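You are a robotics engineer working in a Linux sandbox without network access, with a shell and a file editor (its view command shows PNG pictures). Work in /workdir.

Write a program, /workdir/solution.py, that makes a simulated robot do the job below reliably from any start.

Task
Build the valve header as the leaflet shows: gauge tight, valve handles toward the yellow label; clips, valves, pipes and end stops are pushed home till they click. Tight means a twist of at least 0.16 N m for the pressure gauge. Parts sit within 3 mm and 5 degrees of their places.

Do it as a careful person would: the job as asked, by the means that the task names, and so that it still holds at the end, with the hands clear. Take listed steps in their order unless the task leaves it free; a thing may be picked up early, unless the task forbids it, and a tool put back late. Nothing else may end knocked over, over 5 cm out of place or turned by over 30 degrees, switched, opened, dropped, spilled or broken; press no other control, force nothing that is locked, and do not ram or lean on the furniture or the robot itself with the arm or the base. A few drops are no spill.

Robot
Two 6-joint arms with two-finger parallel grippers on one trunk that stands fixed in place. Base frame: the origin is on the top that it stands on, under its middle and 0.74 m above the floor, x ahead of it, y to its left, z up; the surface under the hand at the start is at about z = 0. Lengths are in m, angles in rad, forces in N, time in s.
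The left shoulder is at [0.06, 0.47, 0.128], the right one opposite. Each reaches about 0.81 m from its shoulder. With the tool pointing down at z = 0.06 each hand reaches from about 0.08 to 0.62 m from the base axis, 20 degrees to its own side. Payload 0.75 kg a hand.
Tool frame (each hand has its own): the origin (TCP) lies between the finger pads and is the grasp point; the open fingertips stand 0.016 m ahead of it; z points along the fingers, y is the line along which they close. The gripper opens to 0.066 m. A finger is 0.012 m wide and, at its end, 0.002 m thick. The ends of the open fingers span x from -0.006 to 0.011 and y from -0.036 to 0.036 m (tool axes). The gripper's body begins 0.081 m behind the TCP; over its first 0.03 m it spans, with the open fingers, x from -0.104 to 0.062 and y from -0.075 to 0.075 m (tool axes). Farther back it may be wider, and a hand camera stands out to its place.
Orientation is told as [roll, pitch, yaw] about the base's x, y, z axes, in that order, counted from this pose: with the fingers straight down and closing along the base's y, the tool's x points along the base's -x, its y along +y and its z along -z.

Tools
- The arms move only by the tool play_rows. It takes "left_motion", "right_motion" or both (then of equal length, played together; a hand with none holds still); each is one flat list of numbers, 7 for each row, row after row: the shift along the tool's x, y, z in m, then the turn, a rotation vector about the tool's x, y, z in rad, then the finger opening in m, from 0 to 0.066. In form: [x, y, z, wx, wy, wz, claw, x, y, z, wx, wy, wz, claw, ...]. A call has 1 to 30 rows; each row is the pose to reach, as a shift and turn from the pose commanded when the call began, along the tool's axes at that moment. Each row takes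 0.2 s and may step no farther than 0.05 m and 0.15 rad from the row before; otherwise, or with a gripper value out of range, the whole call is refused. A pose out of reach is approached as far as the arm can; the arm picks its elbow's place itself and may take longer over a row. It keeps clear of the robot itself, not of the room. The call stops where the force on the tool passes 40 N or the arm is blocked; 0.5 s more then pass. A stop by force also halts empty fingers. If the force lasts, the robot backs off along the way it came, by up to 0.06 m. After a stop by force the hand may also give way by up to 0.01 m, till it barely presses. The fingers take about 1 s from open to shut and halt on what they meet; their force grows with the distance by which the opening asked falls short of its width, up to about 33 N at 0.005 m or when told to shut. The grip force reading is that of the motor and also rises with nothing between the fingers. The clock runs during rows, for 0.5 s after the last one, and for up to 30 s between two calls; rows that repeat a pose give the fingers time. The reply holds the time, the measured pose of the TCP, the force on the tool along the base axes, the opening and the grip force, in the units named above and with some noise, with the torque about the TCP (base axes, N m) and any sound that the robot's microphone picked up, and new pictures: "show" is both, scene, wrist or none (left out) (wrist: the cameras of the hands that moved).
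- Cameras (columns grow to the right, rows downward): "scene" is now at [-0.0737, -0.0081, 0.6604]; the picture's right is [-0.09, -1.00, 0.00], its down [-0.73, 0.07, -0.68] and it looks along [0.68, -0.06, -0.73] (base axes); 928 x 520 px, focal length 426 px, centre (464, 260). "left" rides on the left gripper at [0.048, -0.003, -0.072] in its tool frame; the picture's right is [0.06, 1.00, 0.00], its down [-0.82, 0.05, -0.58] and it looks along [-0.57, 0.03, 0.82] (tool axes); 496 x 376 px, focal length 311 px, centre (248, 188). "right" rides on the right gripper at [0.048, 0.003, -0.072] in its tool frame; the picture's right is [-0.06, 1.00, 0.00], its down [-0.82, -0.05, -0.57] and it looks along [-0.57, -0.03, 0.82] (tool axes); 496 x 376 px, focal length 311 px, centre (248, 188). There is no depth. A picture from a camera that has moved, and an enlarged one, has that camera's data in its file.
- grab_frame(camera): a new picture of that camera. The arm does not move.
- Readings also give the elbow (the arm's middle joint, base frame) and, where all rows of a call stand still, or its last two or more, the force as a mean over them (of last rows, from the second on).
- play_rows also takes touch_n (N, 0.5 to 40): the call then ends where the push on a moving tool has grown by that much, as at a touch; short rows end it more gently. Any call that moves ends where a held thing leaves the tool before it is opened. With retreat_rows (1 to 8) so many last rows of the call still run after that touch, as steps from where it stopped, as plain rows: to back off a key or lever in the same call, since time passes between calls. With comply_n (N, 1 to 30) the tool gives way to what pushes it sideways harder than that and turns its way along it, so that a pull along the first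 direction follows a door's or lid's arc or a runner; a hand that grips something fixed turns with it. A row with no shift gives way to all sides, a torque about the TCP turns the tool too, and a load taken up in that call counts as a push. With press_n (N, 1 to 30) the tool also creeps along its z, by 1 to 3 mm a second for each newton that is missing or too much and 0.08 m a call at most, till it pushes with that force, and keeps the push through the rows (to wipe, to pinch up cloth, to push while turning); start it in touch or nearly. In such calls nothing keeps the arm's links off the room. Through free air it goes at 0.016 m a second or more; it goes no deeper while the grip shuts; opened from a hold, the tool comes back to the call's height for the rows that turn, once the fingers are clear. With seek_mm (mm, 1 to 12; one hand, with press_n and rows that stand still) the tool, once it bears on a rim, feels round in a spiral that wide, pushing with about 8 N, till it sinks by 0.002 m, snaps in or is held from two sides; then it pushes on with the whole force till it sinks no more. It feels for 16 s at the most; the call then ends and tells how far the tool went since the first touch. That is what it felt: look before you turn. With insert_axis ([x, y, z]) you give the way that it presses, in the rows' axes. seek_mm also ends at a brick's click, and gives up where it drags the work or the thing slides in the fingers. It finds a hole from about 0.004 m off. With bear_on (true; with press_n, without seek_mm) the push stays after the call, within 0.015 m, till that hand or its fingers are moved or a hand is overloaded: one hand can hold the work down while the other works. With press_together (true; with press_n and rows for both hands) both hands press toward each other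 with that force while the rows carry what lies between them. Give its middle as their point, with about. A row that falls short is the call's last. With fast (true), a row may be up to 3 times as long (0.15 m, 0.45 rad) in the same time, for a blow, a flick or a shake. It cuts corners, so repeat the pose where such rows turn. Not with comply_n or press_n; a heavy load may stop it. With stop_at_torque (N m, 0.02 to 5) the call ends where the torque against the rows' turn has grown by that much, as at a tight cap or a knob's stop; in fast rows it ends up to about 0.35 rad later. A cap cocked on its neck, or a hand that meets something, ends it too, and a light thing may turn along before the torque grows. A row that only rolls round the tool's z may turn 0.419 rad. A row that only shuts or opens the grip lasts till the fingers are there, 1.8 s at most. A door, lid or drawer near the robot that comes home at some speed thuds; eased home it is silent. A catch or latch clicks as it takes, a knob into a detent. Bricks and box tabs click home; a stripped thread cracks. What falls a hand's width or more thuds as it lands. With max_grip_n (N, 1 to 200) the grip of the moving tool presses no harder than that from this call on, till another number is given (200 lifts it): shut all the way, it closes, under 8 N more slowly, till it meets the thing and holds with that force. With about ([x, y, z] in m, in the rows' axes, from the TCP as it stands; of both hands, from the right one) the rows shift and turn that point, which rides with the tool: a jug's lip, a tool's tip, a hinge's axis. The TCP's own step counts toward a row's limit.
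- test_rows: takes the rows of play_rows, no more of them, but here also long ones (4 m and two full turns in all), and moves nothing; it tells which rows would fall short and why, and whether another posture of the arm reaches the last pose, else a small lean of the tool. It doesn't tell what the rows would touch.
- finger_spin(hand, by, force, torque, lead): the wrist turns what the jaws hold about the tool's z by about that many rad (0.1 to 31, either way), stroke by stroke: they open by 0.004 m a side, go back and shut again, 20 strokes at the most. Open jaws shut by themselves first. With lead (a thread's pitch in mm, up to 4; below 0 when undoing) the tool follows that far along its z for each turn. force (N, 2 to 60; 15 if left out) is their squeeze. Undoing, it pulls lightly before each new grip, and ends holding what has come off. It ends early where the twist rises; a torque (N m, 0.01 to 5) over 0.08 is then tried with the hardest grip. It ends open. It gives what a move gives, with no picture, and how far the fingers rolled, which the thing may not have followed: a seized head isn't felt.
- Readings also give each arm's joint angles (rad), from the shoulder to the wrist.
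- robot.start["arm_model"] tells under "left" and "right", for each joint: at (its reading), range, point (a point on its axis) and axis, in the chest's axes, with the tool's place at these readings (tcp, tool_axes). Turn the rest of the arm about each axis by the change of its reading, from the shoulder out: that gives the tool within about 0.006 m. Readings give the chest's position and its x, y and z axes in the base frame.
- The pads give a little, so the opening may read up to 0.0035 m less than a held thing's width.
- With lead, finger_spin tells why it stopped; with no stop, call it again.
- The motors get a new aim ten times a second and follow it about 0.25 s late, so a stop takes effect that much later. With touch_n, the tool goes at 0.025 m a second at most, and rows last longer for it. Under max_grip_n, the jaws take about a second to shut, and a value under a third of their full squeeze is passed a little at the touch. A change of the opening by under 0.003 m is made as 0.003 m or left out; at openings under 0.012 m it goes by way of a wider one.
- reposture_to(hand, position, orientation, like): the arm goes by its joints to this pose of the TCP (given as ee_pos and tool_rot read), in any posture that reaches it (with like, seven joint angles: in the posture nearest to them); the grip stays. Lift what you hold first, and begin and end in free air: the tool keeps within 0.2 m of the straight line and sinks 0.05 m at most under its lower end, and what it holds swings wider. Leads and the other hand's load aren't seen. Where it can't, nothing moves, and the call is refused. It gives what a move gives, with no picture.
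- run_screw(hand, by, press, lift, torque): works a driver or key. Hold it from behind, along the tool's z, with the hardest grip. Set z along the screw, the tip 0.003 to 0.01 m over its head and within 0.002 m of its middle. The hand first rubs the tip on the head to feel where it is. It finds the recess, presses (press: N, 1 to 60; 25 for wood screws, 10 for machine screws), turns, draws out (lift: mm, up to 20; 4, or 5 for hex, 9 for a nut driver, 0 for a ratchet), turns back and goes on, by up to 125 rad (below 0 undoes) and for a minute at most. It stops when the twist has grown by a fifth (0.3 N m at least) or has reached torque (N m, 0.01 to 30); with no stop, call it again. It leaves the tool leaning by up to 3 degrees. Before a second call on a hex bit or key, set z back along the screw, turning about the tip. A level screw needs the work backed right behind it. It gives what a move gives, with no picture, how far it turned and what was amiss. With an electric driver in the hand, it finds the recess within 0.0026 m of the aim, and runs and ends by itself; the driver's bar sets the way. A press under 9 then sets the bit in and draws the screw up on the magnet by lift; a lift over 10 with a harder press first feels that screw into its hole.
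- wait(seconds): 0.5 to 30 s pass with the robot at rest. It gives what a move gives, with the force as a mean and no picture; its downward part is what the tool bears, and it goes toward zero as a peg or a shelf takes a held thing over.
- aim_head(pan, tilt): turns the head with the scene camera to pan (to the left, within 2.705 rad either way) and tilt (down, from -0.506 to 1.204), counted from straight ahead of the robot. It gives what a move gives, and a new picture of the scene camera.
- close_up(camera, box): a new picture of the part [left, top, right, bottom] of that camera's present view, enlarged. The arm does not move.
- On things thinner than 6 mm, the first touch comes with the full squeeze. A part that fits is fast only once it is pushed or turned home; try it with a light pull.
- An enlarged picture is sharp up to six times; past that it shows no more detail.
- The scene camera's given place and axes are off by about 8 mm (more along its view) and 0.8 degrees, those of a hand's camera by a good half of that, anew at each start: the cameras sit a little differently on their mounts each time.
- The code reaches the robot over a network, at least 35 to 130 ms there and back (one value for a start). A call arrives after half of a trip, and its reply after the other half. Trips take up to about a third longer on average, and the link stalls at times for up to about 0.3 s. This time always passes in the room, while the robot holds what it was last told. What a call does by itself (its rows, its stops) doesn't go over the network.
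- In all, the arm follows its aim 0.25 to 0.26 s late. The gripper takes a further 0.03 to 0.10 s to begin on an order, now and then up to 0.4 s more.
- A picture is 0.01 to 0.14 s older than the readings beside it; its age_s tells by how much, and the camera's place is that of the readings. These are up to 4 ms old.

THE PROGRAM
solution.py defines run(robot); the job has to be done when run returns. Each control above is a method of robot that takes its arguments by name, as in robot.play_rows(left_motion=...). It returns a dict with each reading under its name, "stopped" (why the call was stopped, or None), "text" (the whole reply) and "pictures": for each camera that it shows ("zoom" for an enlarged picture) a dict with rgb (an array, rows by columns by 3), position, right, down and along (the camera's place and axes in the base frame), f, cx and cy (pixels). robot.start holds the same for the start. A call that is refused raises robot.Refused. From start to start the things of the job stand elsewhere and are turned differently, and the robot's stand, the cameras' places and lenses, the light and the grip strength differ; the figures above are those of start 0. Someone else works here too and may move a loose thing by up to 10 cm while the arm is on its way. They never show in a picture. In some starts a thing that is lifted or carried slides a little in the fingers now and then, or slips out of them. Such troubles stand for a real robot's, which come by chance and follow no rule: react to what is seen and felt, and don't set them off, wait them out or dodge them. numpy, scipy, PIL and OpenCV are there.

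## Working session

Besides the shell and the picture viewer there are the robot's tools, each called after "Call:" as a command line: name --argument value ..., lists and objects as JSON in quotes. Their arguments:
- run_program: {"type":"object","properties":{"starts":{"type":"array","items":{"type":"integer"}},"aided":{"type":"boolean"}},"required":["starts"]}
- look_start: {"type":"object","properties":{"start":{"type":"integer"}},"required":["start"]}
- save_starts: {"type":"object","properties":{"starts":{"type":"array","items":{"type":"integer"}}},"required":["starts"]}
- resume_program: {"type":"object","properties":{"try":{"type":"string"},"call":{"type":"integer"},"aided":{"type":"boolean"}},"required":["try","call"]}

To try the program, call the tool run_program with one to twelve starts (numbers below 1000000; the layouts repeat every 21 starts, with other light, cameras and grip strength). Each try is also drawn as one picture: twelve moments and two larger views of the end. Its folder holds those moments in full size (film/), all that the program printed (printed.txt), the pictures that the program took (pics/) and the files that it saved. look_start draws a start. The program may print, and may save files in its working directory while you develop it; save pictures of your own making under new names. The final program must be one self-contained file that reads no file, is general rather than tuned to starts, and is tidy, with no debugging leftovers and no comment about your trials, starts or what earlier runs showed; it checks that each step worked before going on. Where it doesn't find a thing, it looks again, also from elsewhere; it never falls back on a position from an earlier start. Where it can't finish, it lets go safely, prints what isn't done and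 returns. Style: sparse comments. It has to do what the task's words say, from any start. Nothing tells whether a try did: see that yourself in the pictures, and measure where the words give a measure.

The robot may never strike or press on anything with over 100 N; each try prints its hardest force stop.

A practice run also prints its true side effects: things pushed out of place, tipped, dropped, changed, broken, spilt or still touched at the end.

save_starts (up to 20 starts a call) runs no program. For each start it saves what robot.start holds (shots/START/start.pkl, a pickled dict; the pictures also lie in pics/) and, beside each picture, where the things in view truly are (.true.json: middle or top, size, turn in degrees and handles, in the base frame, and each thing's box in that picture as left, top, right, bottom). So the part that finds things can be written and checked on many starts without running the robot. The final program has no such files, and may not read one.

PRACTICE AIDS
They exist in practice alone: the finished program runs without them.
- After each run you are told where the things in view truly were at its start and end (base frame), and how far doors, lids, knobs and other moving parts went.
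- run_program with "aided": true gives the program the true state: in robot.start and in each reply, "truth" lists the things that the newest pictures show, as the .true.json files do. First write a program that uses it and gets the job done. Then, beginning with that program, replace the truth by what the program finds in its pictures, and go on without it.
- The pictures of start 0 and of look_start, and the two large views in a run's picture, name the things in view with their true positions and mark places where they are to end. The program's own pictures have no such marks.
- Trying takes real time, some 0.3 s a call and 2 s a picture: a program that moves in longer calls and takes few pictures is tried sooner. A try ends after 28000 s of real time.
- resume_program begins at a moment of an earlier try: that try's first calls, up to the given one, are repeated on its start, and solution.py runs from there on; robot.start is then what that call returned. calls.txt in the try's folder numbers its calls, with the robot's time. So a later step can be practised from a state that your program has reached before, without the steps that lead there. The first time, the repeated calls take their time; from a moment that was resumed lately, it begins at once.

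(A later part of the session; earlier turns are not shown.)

```bash
cd /workdir && ls && cat mk.sh && wc -l src/*.py && cat src/i_job.py
```

```text
__pycache__
dev
mk.sh
pics
runs
shots
solution.py
src
start0
view
#!/bin/bash
cd /workdir; cat src/*.py "$@" > solution.py
python3 dev/names.py
   233 src/a_geom.py
   153 src/b_parts.py
   271 src/c_vision.py
   116 src/d_arm.py
   205 src/e_bench.py
   313 src/f_hand.py
   355 src/g_plan.py
   282 src/h_eyes.py
   511 src/i_job.py
  2439 total


# ---------------------------------------------------------------- the job

ORDER = ['header', 'first clip', 'second clip', 'gauge', 'blue valve', 'white valve', 'red valve',
         'red pipe', 'white pipe', 'blue pipe', 'red stop', 'white stop', 'blue stop']
SEAT = {'header': 43.5, 'clip': 44.5, 'gauge': 18.5, 'valve': 16.5, 'pipe': 43.5, 'stop': 69.5}
SUNK = {'header': 4.5, 'clip': 4.8, 'gauge': 3.3, 'valve': 11., 'pipe': 11., 'stop': 11.}
HOVER, TAPS = 6., 9


class Job:
    def __init__(self, robot):
        self.robot, self.bench = robot, Bench()
        self.hands = [Hand(robot, side) for side in (LEFT, RIGHT)]
        self.hands[0].other, self.hands[1].other = self.hands[::-1]
        self.eyes = Eyes(robot, self.bench, self.hands)
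        self.current = None

    def travel(self, hand, T, opening=None):
        q, room = hand.solve(T)
        if room < -.05:
            raise Trouble('out of reach')
        obstacles = self.bench.shape(hand.held) + hand.other.shape()
        hand.follow(route(hand, q, obstacles, hand.width if opening is None else opening), opening)

    def park(self, hand):
        if not hand.parked():
            self.travel(hand, park_pose(hand.side))

    def prepare(self):
        for hand in self.hands:
            hand.rest_at(inverse(hand.side, park_pose(hand.side))[0])
        self.eyes.find_bench()
        middle = self.bench.mount[:3, 3]
        for hand in self.hands:
            shots, s = [], hand.side
            for at, lean, yaw, opening in (((-60, -120, 200), (0, 0), 0, OPEN), ((-10, -40, 170), (.1, .5), .9, 44),
                                           ((0, -130, 150), (.4, .4), -.3, 28)):
                R = frame([lean[0], lean[1] * s, -1], -heading(yaw * s))
                self.travel(hand, pose(middle + np.array(at) * [1, s, 1], R), opening)
                shots.append((self.robot.grab_frame(camera=hand.name)['pictures'][hand.name], hand.q, hand.width))
            self.eyes.calibrate(hand, shots)
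            self.park(hand)

    def goals(self, part):
        bench = self.bench
        if part.kind == 'header':
            return [bench.mount @ pose(SEAT['header'] * Z)]
        if part.kind == 'clip':
            places = [bench.mount @ pose([0, y, SEAT['clip']]) for y in (-SADDLE_Y, SADDLE_Y)]
            return [T for T in places if not any(p.kind == 'clip' and p.home and norm((p.T - T)[:3, 3]) < 20 for p in bench.parts)]
        header = bench['header'].T
        if part.kind == 'gauge':
            return [header @ pose([0, STUD_Y, SEAT['gauge']])]
        kinds = ['valve', 'pipe', 'stop']
        return [header @ pose([0, SPIGOT_Y[part.colour], sum(SEAT[k] for k in kinds[:kinds.index(part.kind) + 1])])]

    def planner(self, part):
        """The plan for the part that is being fitted; any other is only set aside."""
        if part is self.current:
            goals = self.goals(part)
        else:
            foot = np.r_[part.centre()[:2], apply(part.T, part.skin)[:, 2].min()]
            wanted = foot if self.current is None or self.current.T is None else self.current.centre()
            spots = [spot for spot in free_spots(self.bench, part) if norm(spot - foot) > 70 and norm(spot - wanted) > 130]
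            goals = [shifted(part.T, spot - foot) for spot in spots]
        return Planner(self.bench, self.hands, part, goals, [goals[0] @ FLIP] * (part.kind == 'header'))

    def choose(self, part):
        """The plan for the part, or for a loose neighbour without which it is much easier to take."""
        plan = self.planner(part).pick()
        options = [(plan.cost, plan)]
        loose = [p for p in self.bench.parts if p is not part and not p.home and p.T is not None and plan.cost > HARD]
        apart = lambda p: p.shape.at(p.T).distance(apply(part.T, part.skin)).min()
        for other in sorted(loose, key=apart)[:3]:
            aside, T = self.planner(other).pick(), other.T
            anyway = 90 + apart(other) if apart(other) < 70 else np.inf
            other.T = None
            options.append((REGRIP + aside.cost + min(self.planner(part).pick().cost, anyway), aside))
            other.T = T
        cost, plan = min(options, key=lambda option: option[0])
        if not np.isfinite(cost):
            part.doubt()
            raise Trouble(f'the {part.name} cannot be taken as it lies')
        return plan

    def opening(self, hand, tool, width, part):
        """How wide the fingers can open round a part without touching its neighbours."""
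        q = hand.solve(np.array([tool @ pose(-back * Z) for back in (0, 10, 25)]))[0]
        others = self.bench.shape(part)
        choices = np.minimum(width + np.linspace(SPARE, SNUG, 3), OPEN)
        return max(choices, key=lambda w: clearance(others, hand.points(q, w), RADII + WARY, 1).min() + w / 6)

    def take(self, plan):
        hand, part = plan.hand, plan.part
        self.park(hand.other)
        part.failed.append((hand.side, part.T @ plan.grip))
        self.grasp(hand, part, plan.grip, plan.width, 3.5 if plan.way is None else 6.5)
        return hand

    def drag(self, plan):
        hand = self.take(plan)
        hand.follow(hand.solve(np.array([shifted(hand.pose(), v) for v in plan.way]))[0])
        self.release(hand)
        plan.part.failed = []
        plan.part.forget()
        self.clear()

    def pick(self, plan):
        hand, part = self.take(plan), plan.part
        self.raise_part(hand)
        self.check_hold(hand)
        hand.firm, part.failed, part.used = plan.firm, [], part.used + [(hand.side, plan.grip)]
        return hand

    def sight(self, hand, part, enough):
        """Makes sure, by the hand camera, of how a loose part lies."""
        eyes, view = self.eyes, hand.view(part.centre(), part.radius + 12)
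        T = eyes.spot(view, part, eyes.carried(hand), part.T, enough)
        if T is None:
            part.doubt()
            raise Trouble(f'the {part.name} is not to be seen')
        before, part.T = part.T, eyes.ends(view, part, T, eyes.carried(hand))
        if unlike(part, before, part.T) > 1:
            raise Trouble(f'the {part.name} does not lie as thought')

    def grasp(self, hand, part, G, width, over=3.5):
        self.travel(hand, part.T @ G @ pose(-BACK * Z), self.opening(hand, part.T @ G, width, part))
        for back in (BACK, 22):
            if back < BACK:
                hand.slide(part.T @ G @ pose(-back * Z), 15)
            self.eyes.locate(hand, without=None if part.home else part)
            if not part.home:
                self.sight(hand, part, .75 if back == BACK else .35)
        if hand.reach(part.T @ G, 8, 2) > 5:
            raise Trouble(f'the fingers do not get round the {part.name}')
        hand.jaws(0)
        skew = part.kind == 'clip' and abs(G[1, 1]) > .7
        if not (20 if skew else width) - 3.5 < hand.width + 1.2 < width + over:
            raise Trouble(f'the grip on the {part.name} missed')
        hand.held, hand.grip, hand.span = part, inv(part.T) @ hand.pose(), hand.width
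        hand.grip = hand.grip @ pose((inv(hand.grip) @ G)[1, 3] * Y)
        if skew and hand.width < 23:
            hand.grip = turn(swing(hand.grip[:3, 1], G[1, 1] * Y), apply(hand.grip, PAD)) @ hand.grip

    def check_hold(self, hand):
        if hand.width < hand.span - 8:
            hand.lose()
        if hand.held is None:
            raise Trouble('it slipped out of the fingers')
        self.eyes.check_grip(hand)

    def raise_part(self, hand):
        """Lifts the gripped part; if it stays down, lets go of it and trusts the arm with less."""
        part, T = hand.held, hand.pose()
        hand.load = part.weight
        if not hand.lift(lift_of(part)) and hand.held is not None:
            if part.weight > HEAVY:
                hand.strength = max(535., min(hand.strength, hand.strain(hand.q)) - 10)
            hand.trim[:] = 0
            hand.slide(T, 4)
            self.release(hand)
            raise Trouble('it does not come up')

    def release(self, hand, T=None):
        part = hand.held
        part.T = hand.pose() @ inv(hand.grip) if T is None else T
        hand.held, hand.load = None, 0.
        hand.jaws(self.opening(hand, hand.pose(), hand.width + 1.5, part))
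        self.withdraw(hand)

    def withdraw(self, hand):
        """Draws the open fingers back from what lies between them."""
        T = hand.pose()
        back, inward = -T[:3, 2], unit((shoulder(hand.side) - T[:3, 3]) * [1, 1, 0])
        for v in (BACK * back, 35 * back, 30 * back + 15 * inward, 30 * Z, 20 * back):
            if hand.can_slide(shifted(T, v)):
                hand.slide(shifted(T, v), 10)
                break
        if hand.astray:
            hand.rest_at(hand.q)

    def bring_over(self, hand, T):
        self.travel(hand, T @ hand.grip)
        self.check_hold(hand)
        self.eyes.locate(hand)

    def put_down(self, hand, T):
        if hand.held.foot(T) > RAISED:
            self.enter(hand, T)
            return self.release(hand, T)
        self.bring_over(hand, shifted(T, lift_of(hand.held) * Z))
        hand.slide(shifted(T, 6 * Z) @ hand.grip, 10)
        hand.slide(shifted(T, -3 * Z) @ hand.grip, 1.5, learn=False)
        hand.bear(0)
        self.release(hand)

    def align(self, hand, goal, height):
        """Brings the held part to a height over its goal; returns the tool's pose for the goal."""
        part = hand.held
        want = shifted(goal, height * Z)
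        tool = want @ hand.grip
        for _ in range(3):
            hand.slide(tool, 6)
            T, _ = self.eyes.held_pose(hand, want[:3, 3], 150 if part.kind == 'header' else 35)
            if part.round:
                want = pose(want[:3, 3], frame(want[:3, 2], T[:3, 0]))
            v, w = gap(T, want)
            tool = want @ inv(T) @ hand.pose()
            if norm(v[:2]) < 1.3 and abs(v[2]) < 3 and norm(w) < 1.5 * DEG:
                break
        return shifted(tool, -height * Z)

    def feel(self, hand, tool, missed):
        """Taps the held part on the rim of its seat, each time where the seat most likely is, till it sinks in."""
        part, kind = hand.held, hand.held.kind
        depth, slack = DEPTH[kind], {'header': (1.2, 9, 1), 'clip': (1.4, 1.1, 1)}.get(kind, (1, 1, 1))
        where = lambda: ((hand.pose() - tool) @ inv(hand.grip))[:3, 3]
        spots = np.mgrid[-4:4.1:.4, -4:4.1:.4, :1].reshape(3, -1).T
        fits = lambda at, within: np.exp(-np.sum(((spots - at[..., None, :] * [1, 1, 0]) / within) ** 2, -1))
        odds, drift, top = fits(np.zeros(3), (3, 1.9, 1) if part.round else 2.2), np.zeros(3), depth + 4
        for at in missed:
            odds *= 1 - .5 * fits(at, 1.4 * np.array(slack))
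        for _ in range(TAPS // 2 if part.round else TAPS):
            aim = spots[(fits(spots, slack) @ odds).argmax()]
            low = shifted(tool, aim - drift + (depth - 7) * Z)
            hand.tap(low, tool[2, 3] + top, 4.5 * part.round)
            at = where()
            if kind == 'clip' and at[2] > depth - 3:
                hand.wriggle(low, (low @ inv(hand.grip))[:3, 3])
            if where()[2] < depth - 3:
                return True
            odds *= 1 - .9 * fits(at, slack)
            missed.append(at)
            if kind == 'clip':
                between_ribs = fits(at, (1.6, 99, 1))
                odds *= .2 + (between_ribs if at[2] < depth + 1.5 else 1 - between_ribs)
            drift += np.clip((at - aim) * [.4, .4, 0], -.5, .5)
            top = (hand.pose() - tool)[2, 3] + 3.5

    def sway(self, colour, p):
        """How far the leaning stack of a colour has taken a point aside."""
        for part in self.bench.parts:
            if part.home and part.colour:
                part.T = self.goals(part)[0]
        valve = self.bench[colour + ' valve']
        own = apply(inv(valve.T), p)
        self.eyes.leans()
        return (apply(valve.T, own) - p) * [1, 1, 0]

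    def enter(self, hand, goal):
        """Lowers the held part into its seat; returns the tool's pose for the goal."""
        part, missed = hand.held, []
        for _ in range(6 if part.round else 3):
            aside = self.sway(part.colour, goal[:3, 3] + DEPTH[part.kind] * Z) if part.round else 0 * Z
            self.bring_over(hand, shifted(goal, aside + lift_of(part) * Z))
            tool = self.align(hand, shifted(goal, aside), DEPTH[part.kind] + HOVER)
            height = lambda: (hand.pose() - tool)[2, 3]
            if self.feel(hand, tool, missed):
                hand.slide(shifted(hand.pose(), -(height() + 1) * Z), 2.5, learn=False)
                if height() < SUNK[part.kind]:
                    return shifted(tool, -aside)
            hand.slide(shifted(hand.pose(), (lift_of(part) - height()) * Z), 4)
            if part.round:
                hand.rise(30)
        raise Trouble('it does not go in')

    def push(self, hand, lowest):
        """Pushes down ever harder till something snaps, or till the tool has sunk too far."""
        force = 7.
        for reading in (23, 30, 34, 37, 42, None):
            if 'snap' in hand.heard or hand.pose()[2, 3] < lowest or hand.bear(force) or reading is None:
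                break
            force += np.clip((reading - hand.force[2]) / 1.45, 1.5, 10)
        hand.bear(0)
        return 'snap' in hand.heard

    def press(self, part):
        """Presses a part home with the tips of the shut fingers."""
        top = apply(part.T, part.skin)[:, 2].max()
        tip = np.r_[part.T[:2, 3], top]
        turns = [rot(lean * DEG * heading(a)) @ rot(yaw * Z) @ DOWN for lean in (0, 10, 20)
                 for a in np.arange(0, 2 * PI, PI / 4 if lean else 7) for yaw in np.arange(0, 2 * PI, PI / 6)]
        tools = np.array([pose(tip - R @ TIP, R) for R in turns])
        planner = self.planner(part)
        cost = np.array([planner.rate(h, tools, np.full(len(tools), -SNUG), True, purpose=LIFT) for h in self.hands]) + 8 * (1 + tools[:, 2, 2])
        if not np.isfinite(cost.min()):
            return False
        h, i = np.unravel_index(cost.argmin(), cost.shape)
        hand, tool = self.hands[h], tools[i]
        hand.heard = ''
        self.park(hand.other)
        self.travel(hand, shifted(tool, 22 * Z), 0)
        self.eyes.locate(hand)
        hand.reach(shifted(tool, 5 * Z), 5)
        hand.slide(shifted(tool, -5 * Z), 1.5, learn=False)
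        snapped = self.push(hand, tool[2, 3] - 16)
        part.home = part.home or snapped
        self.withdraw(hand)
        return snapped

    def screw(self, part):
        """Turns the gauge tight in half turns, holding it from above by its faces or by its rim."""
        planner, pinches, options = self.planner(part), ((22.5, 42, 1), (50, 45, 0)), []
        for hand, lean, side, (width, z, along) in itertools.product(self.hands, (0, 3, 6, 9), (-1, 1), pinches):
            pinch = apply(part.T, [.8, 0, z])
            outward = unit((pinch - shoulder(hand.side)) * [1, 1, 0])
            R = frame(np.tan(lean * DEG) * outward - Z, side * part.T[:3, along])
            tool = pose(pinch - R[:, 2] * PAD[2], R)
            q, room = hand.solve(np.array([tool @ turn(a * Z) for a in np.linspace(-LEAD_IN, PI, 9)]))
            if room.min() > .1 and np.abs(np.diff(q, axis=0)).max() < 1:
                cost = planner.rate(hand, tool[None], np.array([OPEN]), True, purpose=LIFT)[0]
                options.append((cost + lean / 2 + width / 10, hand, tool, width))
        cost, hand, tool, width = min(options, key=lambda o: o[0], default=(np.inf,) * 4)
        if not np.isfinite(cost):
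            raise Trouble('no grip to turn it with')
        self.park(hand.other)
        self.grasp(hand, part, inv(part.T) @ tool, width)
        hand.held = None
        goal, hand.heard = self.goals(part)[0], ''
        zero = hand.rolled() + gap(goal, part.T)[1][2]
        turned, tight = hand.wind(zero)
        for _ in range(2):
            if tight and np.cos(turned) < np.cos(4.5 * DEG):
                hand.unwind(zero, turned)
                turned, tight = hand.wind(zero)
        part.T, part.home = goal @ turn(-turned * Z), tight
        hand.jaws(OPEN)
        self.withdraw(hand)
        self.secure(hand.heard)
        return tight

    def secure(self, heard):
        """Presses the clips home again if more were heard to pop out than to snap back."""
        loose = heard.count('pop') - heard.count('snap')
        for name in 2 * ('first clip', 'second clip'):
            if loose > 0:
                loose -= self.press(self.bench[name])

    def fit_part(self, hand, goal):
        part = hand.held
        hand.heard, hand.firm = '', False
        tool = self.enter(hand, goal)
        part.home = part.kind not in ('header', 'gauge') and self.push(hand, tool[2, 3] - 4)
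        part.set_in = 0 if part.home else 4 if part.kind == 'gauge' else 2
        if part.round:
            self.centre(hand, tool)
        self.release(hand, goal)

    def centre(self, hand, tool):
        """Takes the tool sideways over a pose, and with it the stack that it holds."""
        for _ in range(2):
            v = (tool - hand.pose())[:3, 3] * [1, 1, 0]
            if norm(v) > .8:
                hand.slide(shifted(hand.pose(), v), .7, learn=False)

    def upright(self, stop):
        """Whether a finished stack stands straight; if not, it is set right by its end stop."""
        goal = self.goals(stop)[0]
        if norm(self.sway(stop.colour, stop.centre(goal))) < 2.2:
            return True
        hand = self.take_fitted(stop)
        self.centre(hand, pose(goal[:3, 3], stop.T[:3, :3]) @ hand.grip)
        self.release(hand, goal)
        self.park(hand)

    def square(self, valve):
        """Whether a fitted valve's handle faces the label; if not, the valve is turned on its spigot."""
        goal, hand = self.goals(valve)[0], self.overlook(valve.centre(), 140)
        self.eyes.facing(hand, valve)
        off = gap(valve.T, goal)[1]
        if norm(off) < 3 * DEG:
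            return True
        hand = self.take_fitted(valve)
        hand.slide(turn(off, goal[:3, 3]) @ hand.pose(), 3, learn=False)
        self.release(hand, goal)

    def take_fitted(self, part):
        plan = self.planner(part).pick()
        if not np.isfinite(plan.cost):
            raise Trouble('there is no room to take hold of it')
        return self.take(plan)

    def fasten(self, part):
        """Works on a part that sits in its place but is not fast yet; in the end it is taken out again."""
        part.set_in -= 1
        for hand in self.hands:
            self.park(hand)
        if not self.eyes.seated(part):
            part.set_in = 0
            raise Trouble('it does not sit in its place')
        part.home = part.kind == 'header' or (self.screw if part.kind == 'gauge' else self.press)(part)
        if not part.home:
            if not part.set_in and part.kind == 'valve':
                part.T, part.lead = part.T @ UPEND['valve'], 0.
            raise Trouble('it is not fast')

    def advance(self, part):
        """Takes the part one step on: to its place, or to where it can be taken anew."""
        hand = next((h for h in self.hands if h.held is not None), None)
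        if hand is None:
            if part.T is None:
                self.search(part)
            if part.set_in and part.foot(part.T) > RAISED:
                return self.fasten(part)
            part.set_in = 0
            plan = self.choose(part)
            if plan.way is not None:
                return self.drag(plan)
            hand = self.pick(plan)
        T, twin, final = self.planner(hand.held).put(hand, hand.firm)
        hand.grip = twin @ hand.grip
        (self.fit_part if final and hand.held is part else self.put_down)(hand, T)

    def overlook(self, p, height=240):
        """Brings a hand camera as straight over a point as it will go."""
        hand = self.hands[int(p[1] < 0)]
        self.park(hand.other)
        aside = np.c_[RNG.normal(size=(600, 2)) * 110, RNG.uniform(height, height + 90, 600)]
        tools = np.array([pose(p + v, frame(-v, RNG.normal(size=3))) for v in aside]) @ inv(hand.lens)
        q, room = hand.solve(tools)
        free = (room > .2) & (clearance(self.bench.shape(), hand.points(q, OPEN), RADII + WARY) > 20)
        cost = np.linalg.norm(aside[:, :2], axis=1) + 30 * np.abs(q - hand.q).max(1)
        self.travel(hand, tools[np.where(free, cost, np.inf).argmin()], OPEN)
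        return hand

    def search(self, part):
        """Looks for a part that the head does not see with the hand cameras."""
        places = [np.array([x, side * y, 20.]) for side in (1, -1) for y in (130, 390) for x in (580, 380)]
        for p in [part.centre(T) for T in part.hints] + places:
            hand = self.overlook(p)
            self.eyes.inspect(part, self.eyes.scan([self.eyes.locate(hand)], part, self.eyes.carried(hand)), hand)
            if part.T is not None:
                return
        part.missed = []
        raise Trouble(f'the {part.name} is not to be found')

    def clear(self):
        """Takes the empty hands out of the way and looks at the bench."""
        for hand in self.hands:
            if hand.held is None:
                self.park(hand)
        self.eyes.survey()

    def recover(self):
        for hand in self.hands:
            if hand.width < hand.span - 8:
                hand.lose()
            if hand.held is not None and not hand.load:
                self.release(hand)
            if hand.held is not None:
                try:
                    return hand.rise(25 if hand.pose()[2, 3] < 250 else 2)
                except Trouble:
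                    hand.held and self.release(hand)
            if hand.astray or clearance(self.bench.shape(), hand.points(hand.q[None], hand.width), RADII)[0] < 12:
                hand.jaws(hand.width + SPARE)
                self.withdraw(hand)
        self.clear()

    def install(self, part):
        if not part.home:
            self.advance(part)
        if part.home:
            self.clear()
        return part.home

    def persist(self, step, name, times):
        """Repeats a step on a part till it is done, and sets things in order after each fault."""
        self.current, fault = self.bench[name], False
        for _ in range(times):
            try:
                if fault:
                    fault = False
                    self.recover()
                if step(self.current):
                    return
            except Exception as why:
                print(f'{name}: {why}')
                fault = True
        raise Trouble(f'the {name} is not in its place')

    def give_up(self):
        """Sets down whatever is held and takes the hands away."""
        self.current = None
        for hand in self.hands:
            try:
                if hand.held is not None:
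                    T, twin, _ = self.planner(hand.held).put(hand, True)
                    hand.grip = twin @ hand.grip
                    self.put_down(hand, T)
                self.park(hand)
            except (Trouble, self.robot.Refused) as why:
                print(f'{hand.name} hand: {why}')


def run(robot):
    job = Job(robot)
    try:
        job.prepare()
        for name in ORDER:
            job.persist(job.install, name, 20)
            if 'valve' in name:
                job.persist(job.square, name, 6)
        for name in ORDER[-3:]:
            job.persist(job.upright, name, 4)
        print('The valve header is built.')
    except (Trouble, robot.Refused) as why:
        job.give_up()
        print(f'Not done: {why}. Not fitted:', ', '.join(name for name in ORDER if not job.bench[name].home) or 'nothing')
```

```bash
cd /workdir && cat dev/tail.py dev/full.py dev/F; free -m
```

```text
# ======== DEV
import sys, pickle, time, os, traceback, json
np.set_printoptions(precision=1,suppress=True,linewidth=200)
LOGF=open('log.txt','w'); T00=time.time()
def log(*a): print(f'[{PX.n}]',*a,file=LOGF,flush=True)
class Proxy:
    n=0; truth=None; clock=0
    def bind(s,r,n0): s.r=r; s.start=r.start; s.Refused=r.Refused; s.n=n0; s.n0=n0; s.wait_t=0
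    def __getattr__(s,k):
        if k.startswith('__') or k=='r': raise AttributeError(k)
        def call(**kw):
            t=time.time(); rep=getattr(s.r,k)(**kw); s.n+=1; s.wait_t+=time.time()-t
            s.clock=rep.get('clock',s.clock)
            if rep.get('truth'): s.truth=rep['truth']
            for cam,pic in (rep.get('pictures') or {}).items():
                name=f'p{s.n:04d}_{cam}.png'; cv2.imwrite(name,np.ascontiguousarray(pic['rgb'][...,::-1]),[cv2.IMWRITE_PNG_COMPRESSION,1]); pic['file']=name; PICS.append({a:b for a,b in pic.items() if a!='rgb'})
            odd=[l for l in rep['text'].splitlines() if l.strip() and not l.startswith(('left_','right_','clock','chest','head pan','left joints','right joints','truth','stopped','stops so far')) and 'pics/' not in l and k not in ('close_up','grab_frame')]
            if odd or rep['stopped']: log('   !',k,(rep['stopped'] or '')[:110],odd)
            return rep
        return call
    def __reduce__(s): return (getpx,())
def getpx(): return PX
PX=Proxy(); PICS=[]
def draw(view,items,others=None):
    im=np.ascontiguousarray((view.rgb[...,::-1]*255).astype(np.uint8))
    for i,sh in enumerate(items):
        e=Edges(view,sh,others,2000)
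        for u,b in zip(e.uv,e.border): cv2.circle(im,tuple((u*8).astype(int)),6,[(0,255,0),(255,0,255)][i%2] if b else (0,160,255),-1,cv2.LINE_AA,3)
    return im
def tru(part):
    th=PX.truth or []
    th=th['things'] if isinstance(th,dict) else th
    c=[t for t in th if part.kind in t['name'] and (part.colour or '') in t['name'] and 'mount' not in t['name'] and 'board' not in t['name']]
    c=sorted(c,key=lambda t:-t['centre'][2] if not(part.home) else norm(np.array(t['centre'])*1e3-part.centre()))[:1]
    return ' '.join(f"true{np.array(t['centre'])*1e3} {t['yaw']} {t['tilt']}" for t in c)
def wrap(cls,name,after=None,before=None):
    f=getattr(cls,name)
    def g(*a,**k):
        b=before(*a,**k) if before else None
        r=f(*a,**k)
        if after: after(r,b,*a,**k)
        return r
    setattr(cls,name,g)
def D(A,B): v,w=gap(A,B); return f'{v}{w/DEG}'
LAST=[]
wrap(Fit,'__init__',lambda r,b,s,*a,**k:(LAST.append(s),LAST.__delitem__(slice(0,-16))))
def snap(tag,fit):
    for i,v in enumerate(fit.views): cv2.imwrite(f'o{PX.n:04d}_{tag}{i}.jpg',draw(v,[fit.shape.at(fit.T)],fit.others))
wrap(Eyes,'locate',lambda r,b,s,h,*a,**k:(log('  locate',h.name,'%.2f n%d'%(LAST[-1].score,LAST[-1].count),D(b,h.pose())),snap('loc',LAST[-1])),lambda s,h,*a,**k:h.pose())
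wrap(Eyes,'calibrate',lambda r,b,s,h,*a:log('lens',h.name,D(h.told_lens,h.lens),h.error[:6]/DEG,h.error[6:9]))
def _spot(r,b,s,view,part,hidden,T=None,*a):
    if T is not None:
        log('  spot',part.name,r is not None and D(T,r))
        if r is not None: cv2.imwrite(f'o{PX.n:04d}_spot.jpg',draw(view,[part.shape.at(r)],hidden))
wrap(Eyes,'spot',_spot)
wrap(Eyes,'check_grip',lambda r,b,s,h,*a:(log('  grip %.2f w%.1f'%(r,h.width),D(inv(b),inv(h.grip)),tru(h.held)),snap('grip',LAST[-1])),lambda s,h,*a:h.grip)
wrap(Eyes,'held_pose',lambda r,b,s,h,spot,*a:(log('  held %.2f'%r[1],'off',r[0][:3,3]-spot,'tilt',r[0][:2,2]/DEG,'yaw %.1f'%(np.arctan2(r[0][1,0],r[0][0,0])/DEG),'dgrip',D(inv(b),inv(h.grip)),tru(h.held)),snap('heldA',LAST[-2-11*(h.held.kind=='valve')]),snap('heldB',LAST[-1])),lambda s,h,*a:h.grip)
wrap(Job,'choose',lambda r,b,s,p:log('plan',r.part.name,r.hand.name,'w',r.width,'firm',r.firm,'cost %.1f'%r.cost,'z',(r.part.T@r.grip)[:3,2]*10,'at',r.part.centre(),r.way is not None and r.way[-1],'%.0fs'%(time.time()-b)),lambda s,p:time.time())
wrap(Eyes,'facing',lambda r,b,s,h,v:(log('NOTE facing',v.name,'%.1f'%(gap(s.bench['header'].T,v.T)[1][2]/DEG),'%.2f %.2f'%(LAST[-12].score,max(f.score for f in LAST[-11:])),tru(v)),snap('face',max(LAST[-11:],key=lambda f:f.score))))
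wrap(Planner,'put',lambda r,b,s,h,f:log(' put',r[2],r[0][:3,3],'z',(r[0]@r[1]@h.grip)[:3,2]*10,'%.0fs'%(time.time()-b)),lambda *a:time.time())
wrap(Hand,'slide',lambda r,b,s,T,*a,**k:log('    slide',D(T,s.pose()),'F',s.force,'load %.1f'%s.load))
wrap(Hand,'jaws',lambda r,b,s,o,**k:log('    jaws',o,'-> %.1f'%s.width,s.reply[s.name+'_finger_force']))
SERVO=open('servo.pkl','wb')
wrap(Hand,'follow',lambda r,b,s,path,*a,**k:(pickle.dump(dict(side=s.side,q0=b[0],c0=b[1],path=np.array(path),cmd=inverse(s.side,s.aim)[0],q=s.q,load=s.load,trim=b[2],force=s.force,held=s.held and s.held.name),SERVO),SERVO.flush()),lambda s,*a,**k:(s.q,inverse(s.side,s.aim)[0],s.trim.copy()))
wrap(Hand,'bear',lambda r,b,s,f:log('    bear',f,D(b,s.pose()),'F',s.force,s.heard),lambda s,f:s.pose())
wrap(Hand,'tap',lambda r,b,s,T,*a:log('    tap',(T-TOOL_[0])[:2,3],'->',((s.pose()-TOOL_[0])@inv(s.grip))[:3,3],'F',s.force))
TOOL_=[0]
wrap(Hand,'wriggle',lambda r,b,s,T,*a:log('    wrig ->',((s.pose()-TOOL_[0])@inv(s.grip))[:3,3],'F',s.force))
wrap(Job,'sway',lambda r,b,s,c,p:log('NOTE sway',c,r,'%.2f'%LAST[-3+list(COLOURS).index(c)].score,tru(s.bench[c+(' pipe' if s.bench[c+' pipe'].home else ' valve')])))
wrap(Job,'feel',lambda r,b,s,h,tool,m:log('NOTE feel',h.held.name,bool(r),len(NT)),lambda s,h,tool,m:(TOOL_.__setitem__(0,tool),NT.clear()))
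NT=[]; wrap(Hand,'tap',lambda *a:NT.append(1))
wrap(Hand,'twist',lambda r,b,s,*a:log('    twist %.2f q5 %.2f -> %.2f z %.1f'%(abs(s.torque[2])-.16,b,s.q[5],s.pose()[2,3])),lambda s,*a:s.q[5])
wrap(Hand,'wind',lambda r,b,s,*a:log('NOTE wound %.1f'%(r[0]/DEG),r[1]))
wrap(Eyes,'ends',lambda r,b,s,v,p,*a:p.kind=='gauge' and log('  ends gauge lead %.2f'%p.lead) or p.kind=='valve' and log('  ends',p.name,'%.2f %.2f lead %.2f'%(LAST[-2].score,LAST[-1].score,p.lead),r[:3,2]*10))
wrap(Eyes,'seated',lambda r,b,s,p:(log('NOTE seated',p.name,r,'%.2f %.2f'%(LAST[-2].score,LAST[-1].score),D(b,LAST[-1].T),p.T is not None and tru(p)),snap('seat',LAST[-1])),lambda s,p:p.T)
wrap(Eyes,'inspect',lambda r,b,s,p,poses,h=None:log('  inspect',p.name,len(poses),h and h.name,p.T is not None and (p.centre(),p.T[:3,2]*10)))
def _bench(r,b,s):
    log('mount',s.bench.mount[:3,3],'clutter',[c.c[0] for c in s.bench.clutter])
    for p in s.bench.parts: log(' ',p.name,p.T is not None and (p.centre(),p.T[:3,2]*10))
    cv2.imwrite('o0000_bench.jpg',draw(s.wide,[s.bench.shape()]))
wrap(Eyes,'find_bench',_bench)
def save(job,tag,extra=None):
    for v in [job.eyes.wide]+[h.wide for h in job.hands]: v.fields={}; v.stuff=v.rgb=v.smooth=v.raw=v.lines=None
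    for h in job.hands: h.reply={}
    pickle.dump((PX.n,todict(job),extra),open(f'state{PX.n}.pkl','wb')); log('SAVED',tag,PX.n,tru(job.bench[tag]) if tag in ORDER else '','t=%.0f real=%.0f robot=%.0f'%(PX.clock,time.time()-T00,PX.wait_t))
CL={c.__name__:c for c in (Job,Eyes,Hand,Bench,Part,Shape,View,Grips)}
def todict(o,memo=None):
    memo={} if memo is None else memo
    if id(o) in memo: return memo[id(o)]
    if o is PX: return '<robot>'
    if type(o).__name__ in CL:
        d=memo[id(o)]={'__cls':type(o).__name__}
        d.update({k:todict(v,memo) for k,v in vars(o).items() if k not in ('grips','marks')}); return d
    if isinstance(o,list): l=memo[id(o)]=[]; l+=[todict(v,memo) for v in o]; return l
    return o
def fromdict(o,memo):
    if id(o) in memo: return memo[id(o)]
    if isinstance(o,str) and o=='<robot>': return PX
    if isinstance(o,dict) and '__cls' in o:
        x=memo[id(o)]=object.__new__(CL[o['__cls']]); x.marks=None
        vars(x).update({k:fromdict(v,memo) for k,v in o.items() if k!='__cls'}); return x
    if isinstance(o,list): l=memo[id(o)]=[]; l+=[fromdict(v,memo) for v in o]; return l
    return o
def load(robot,path):
    robot=getattr(robot,'r',robot)
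    n,d,extra=pickle.load(open(path,'rb')); PX.bind(robot,n); job=fromdict(d,{})
    for p,new in zip(job.bench.parts,make_parts()):
        vars(p).update({k:v for k,v in vars(new).items() if k not in vars(p) or k in('shape','skin','rests','twins','middle','radius')})
    job.hands[0].other,job.hands[1].other=job.hands[::-1]; job.bench.table=TABLE+[job.bench.board[0,3]-425,0]
    for o,new in zip([job]+job.hands,[{'failed':[]}]+[dict(astray=False,told_lens=pose([48,3*h.side,-72],frame([-.5749,-.0343*h.side,.8175],[-.0598*h.side,.9982,0]))) for h in job.hands]): vars(o).update({k:v for k,v in new.items() if k not in vars(o)})
    JOB.append(job)
    return job,extra
EPI=open('episodes.pkl','wb'); JOB=[]; DEPTH_=[0]
wrap(View,'__init__',lambda r,b,s,pic,gain=1.:setattr(s,'src',({a:b for a,b in pic.items() if a!='rgb'},gain)))
def light(job):
    b=job.bench; cam=lambda v:v and dict(T=v.T,f=v.f,centre=v.centre,size=v.size)
    return dict(board=b.board,mount=b.mount,clutter=[c.arrays for c in b.clutter],parts=[{k:v for k,v in vars(p).items() if k in('T','home','lead','hints','missed','last','set_in','used','failed')} for p in b.parts],
      hands=[dict({k:v for k,v in vars(h).items() if k not in('robot','other','reply','wide','held')},held=h.held and h.held.name,wide=cam(getattr(h,'wide',None))) for h in job.hands],
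      eyes=dict({k:v for k,v in vars(job.eyes).items() if k not in ('robot','bench','hands','wide')},wide=cam(getattr(job.eyes,'wide',None))))
def enc(a):
    if isinstance(a,View): return ('View',a.src,a.T)
    if isinstance(a,Part): return ('Part',a.name)
    if isinstance(a,Hand): return ('Hand',a.name)
    if isinstance(a,Shape): return ('Shape',a.arrays)
    if isinstance(a,dict): return ('Pic',{k:v for k,v in a.items() if k!='rgb'})
    if isinstance(a,(list,tuple)): return ('List',[enc(x) for x in a])
    return ('',a)
def record(name):
    f=getattr(Eyes,name)
    def g(s,*a,**k):
        if DEPTH_[0]: return f(s,*a,**k)
        head=pickle.dumps((light(JOB[0]),[enc(x) for x in a],{n:enc(x) for n,x in k.items()})); i=len(PICS); DEPTH_[0]=1
        try: return f(s,*a,**k)
        finally: DEPTH_[0]=0; pickle.dump(dict(name=name,n=PX.n,head=head,pics=PICS[i:],truth=PX.truth),EPI); EPI.flush()
    setattr(Eyes,name,g)
for name in ('find_bench','calibrate','locate','spot','ends','check_grip','held_pose','inspect','survey','seated','leans','facing'): record(name)
wrap(Job,'__init__',lambda r,b,s,*a:JOB.append(s))
class Done(BaseException): pass
def print(*a,**k):
    if k: return __import__('builtins').print(*a,**k)
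    log('PRINT',*a); FAULTS.append(a)
    if sys.exc_info()[0] not in (None,Trouble): log('Traceback BUG',traceback.format_exc())
    if len(FAULTS)>MAXF: raise Done
FAULTS=[]; MAXF=12
def run(robot):
    PX.bind(robot,0)
    try: main(PX)
    except Done: log('DONE')
    except Exception: s=traceback.format_exc(); log(s); print(s[-200:],flush=True)
    log('END t=%.0f real=%.0f robot=%.0f'%(PX.clock,time.time()-T00,PX.wait_t))
def finish(job):
    for name in ORDER:
        part=job.bench[name]
        if not part.home:
            job.persist(job.install,name,20); save(job,name)
    for name in ORDER[-3:]: job.persist(job.upright,name,4)
def finish(job):
    for name in ORDER:
        part=job.bench[name]
        if not part.home:
            job.persist(job.install,name,20)
            if 'valve' in name: job.persist(job.square,name,6)
            save(job,name)
    for name in ORDER[-3:]: job.persist(job.upright,name,4)
def main(robot):
    job=Job(robot); job.prepare(); save(job,'prep'); finish(job)
#!/bin/bash
for d in /workdir/runs/$1*/; do echo "== $(basename $d) $(grep END $d/log.txt)"; grep -E 'PRINT|DONE|   !|NOTE seated .* (False|None) |NOTE feel .* False|Error' $d/log.txt | grep -v "heard: snap\|went since" | cut -c1-${W:-130} | tail -${2:-14}; echo -n "taps: "; grep 'NOTE feel' $d/log.txt | awk '{n=$4; if(NF>6) n=substr($4,1,1) substr($5,1,1); printf "%s%s%s ", substr(n,1,2), $NF, ($(NF-1)=="False")?"!":""}'; echo; done
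               total        used        free      shared  buff/cache   available
Mem:            3984         392        3551          13         307        3592
Swap:              0           0           0
```

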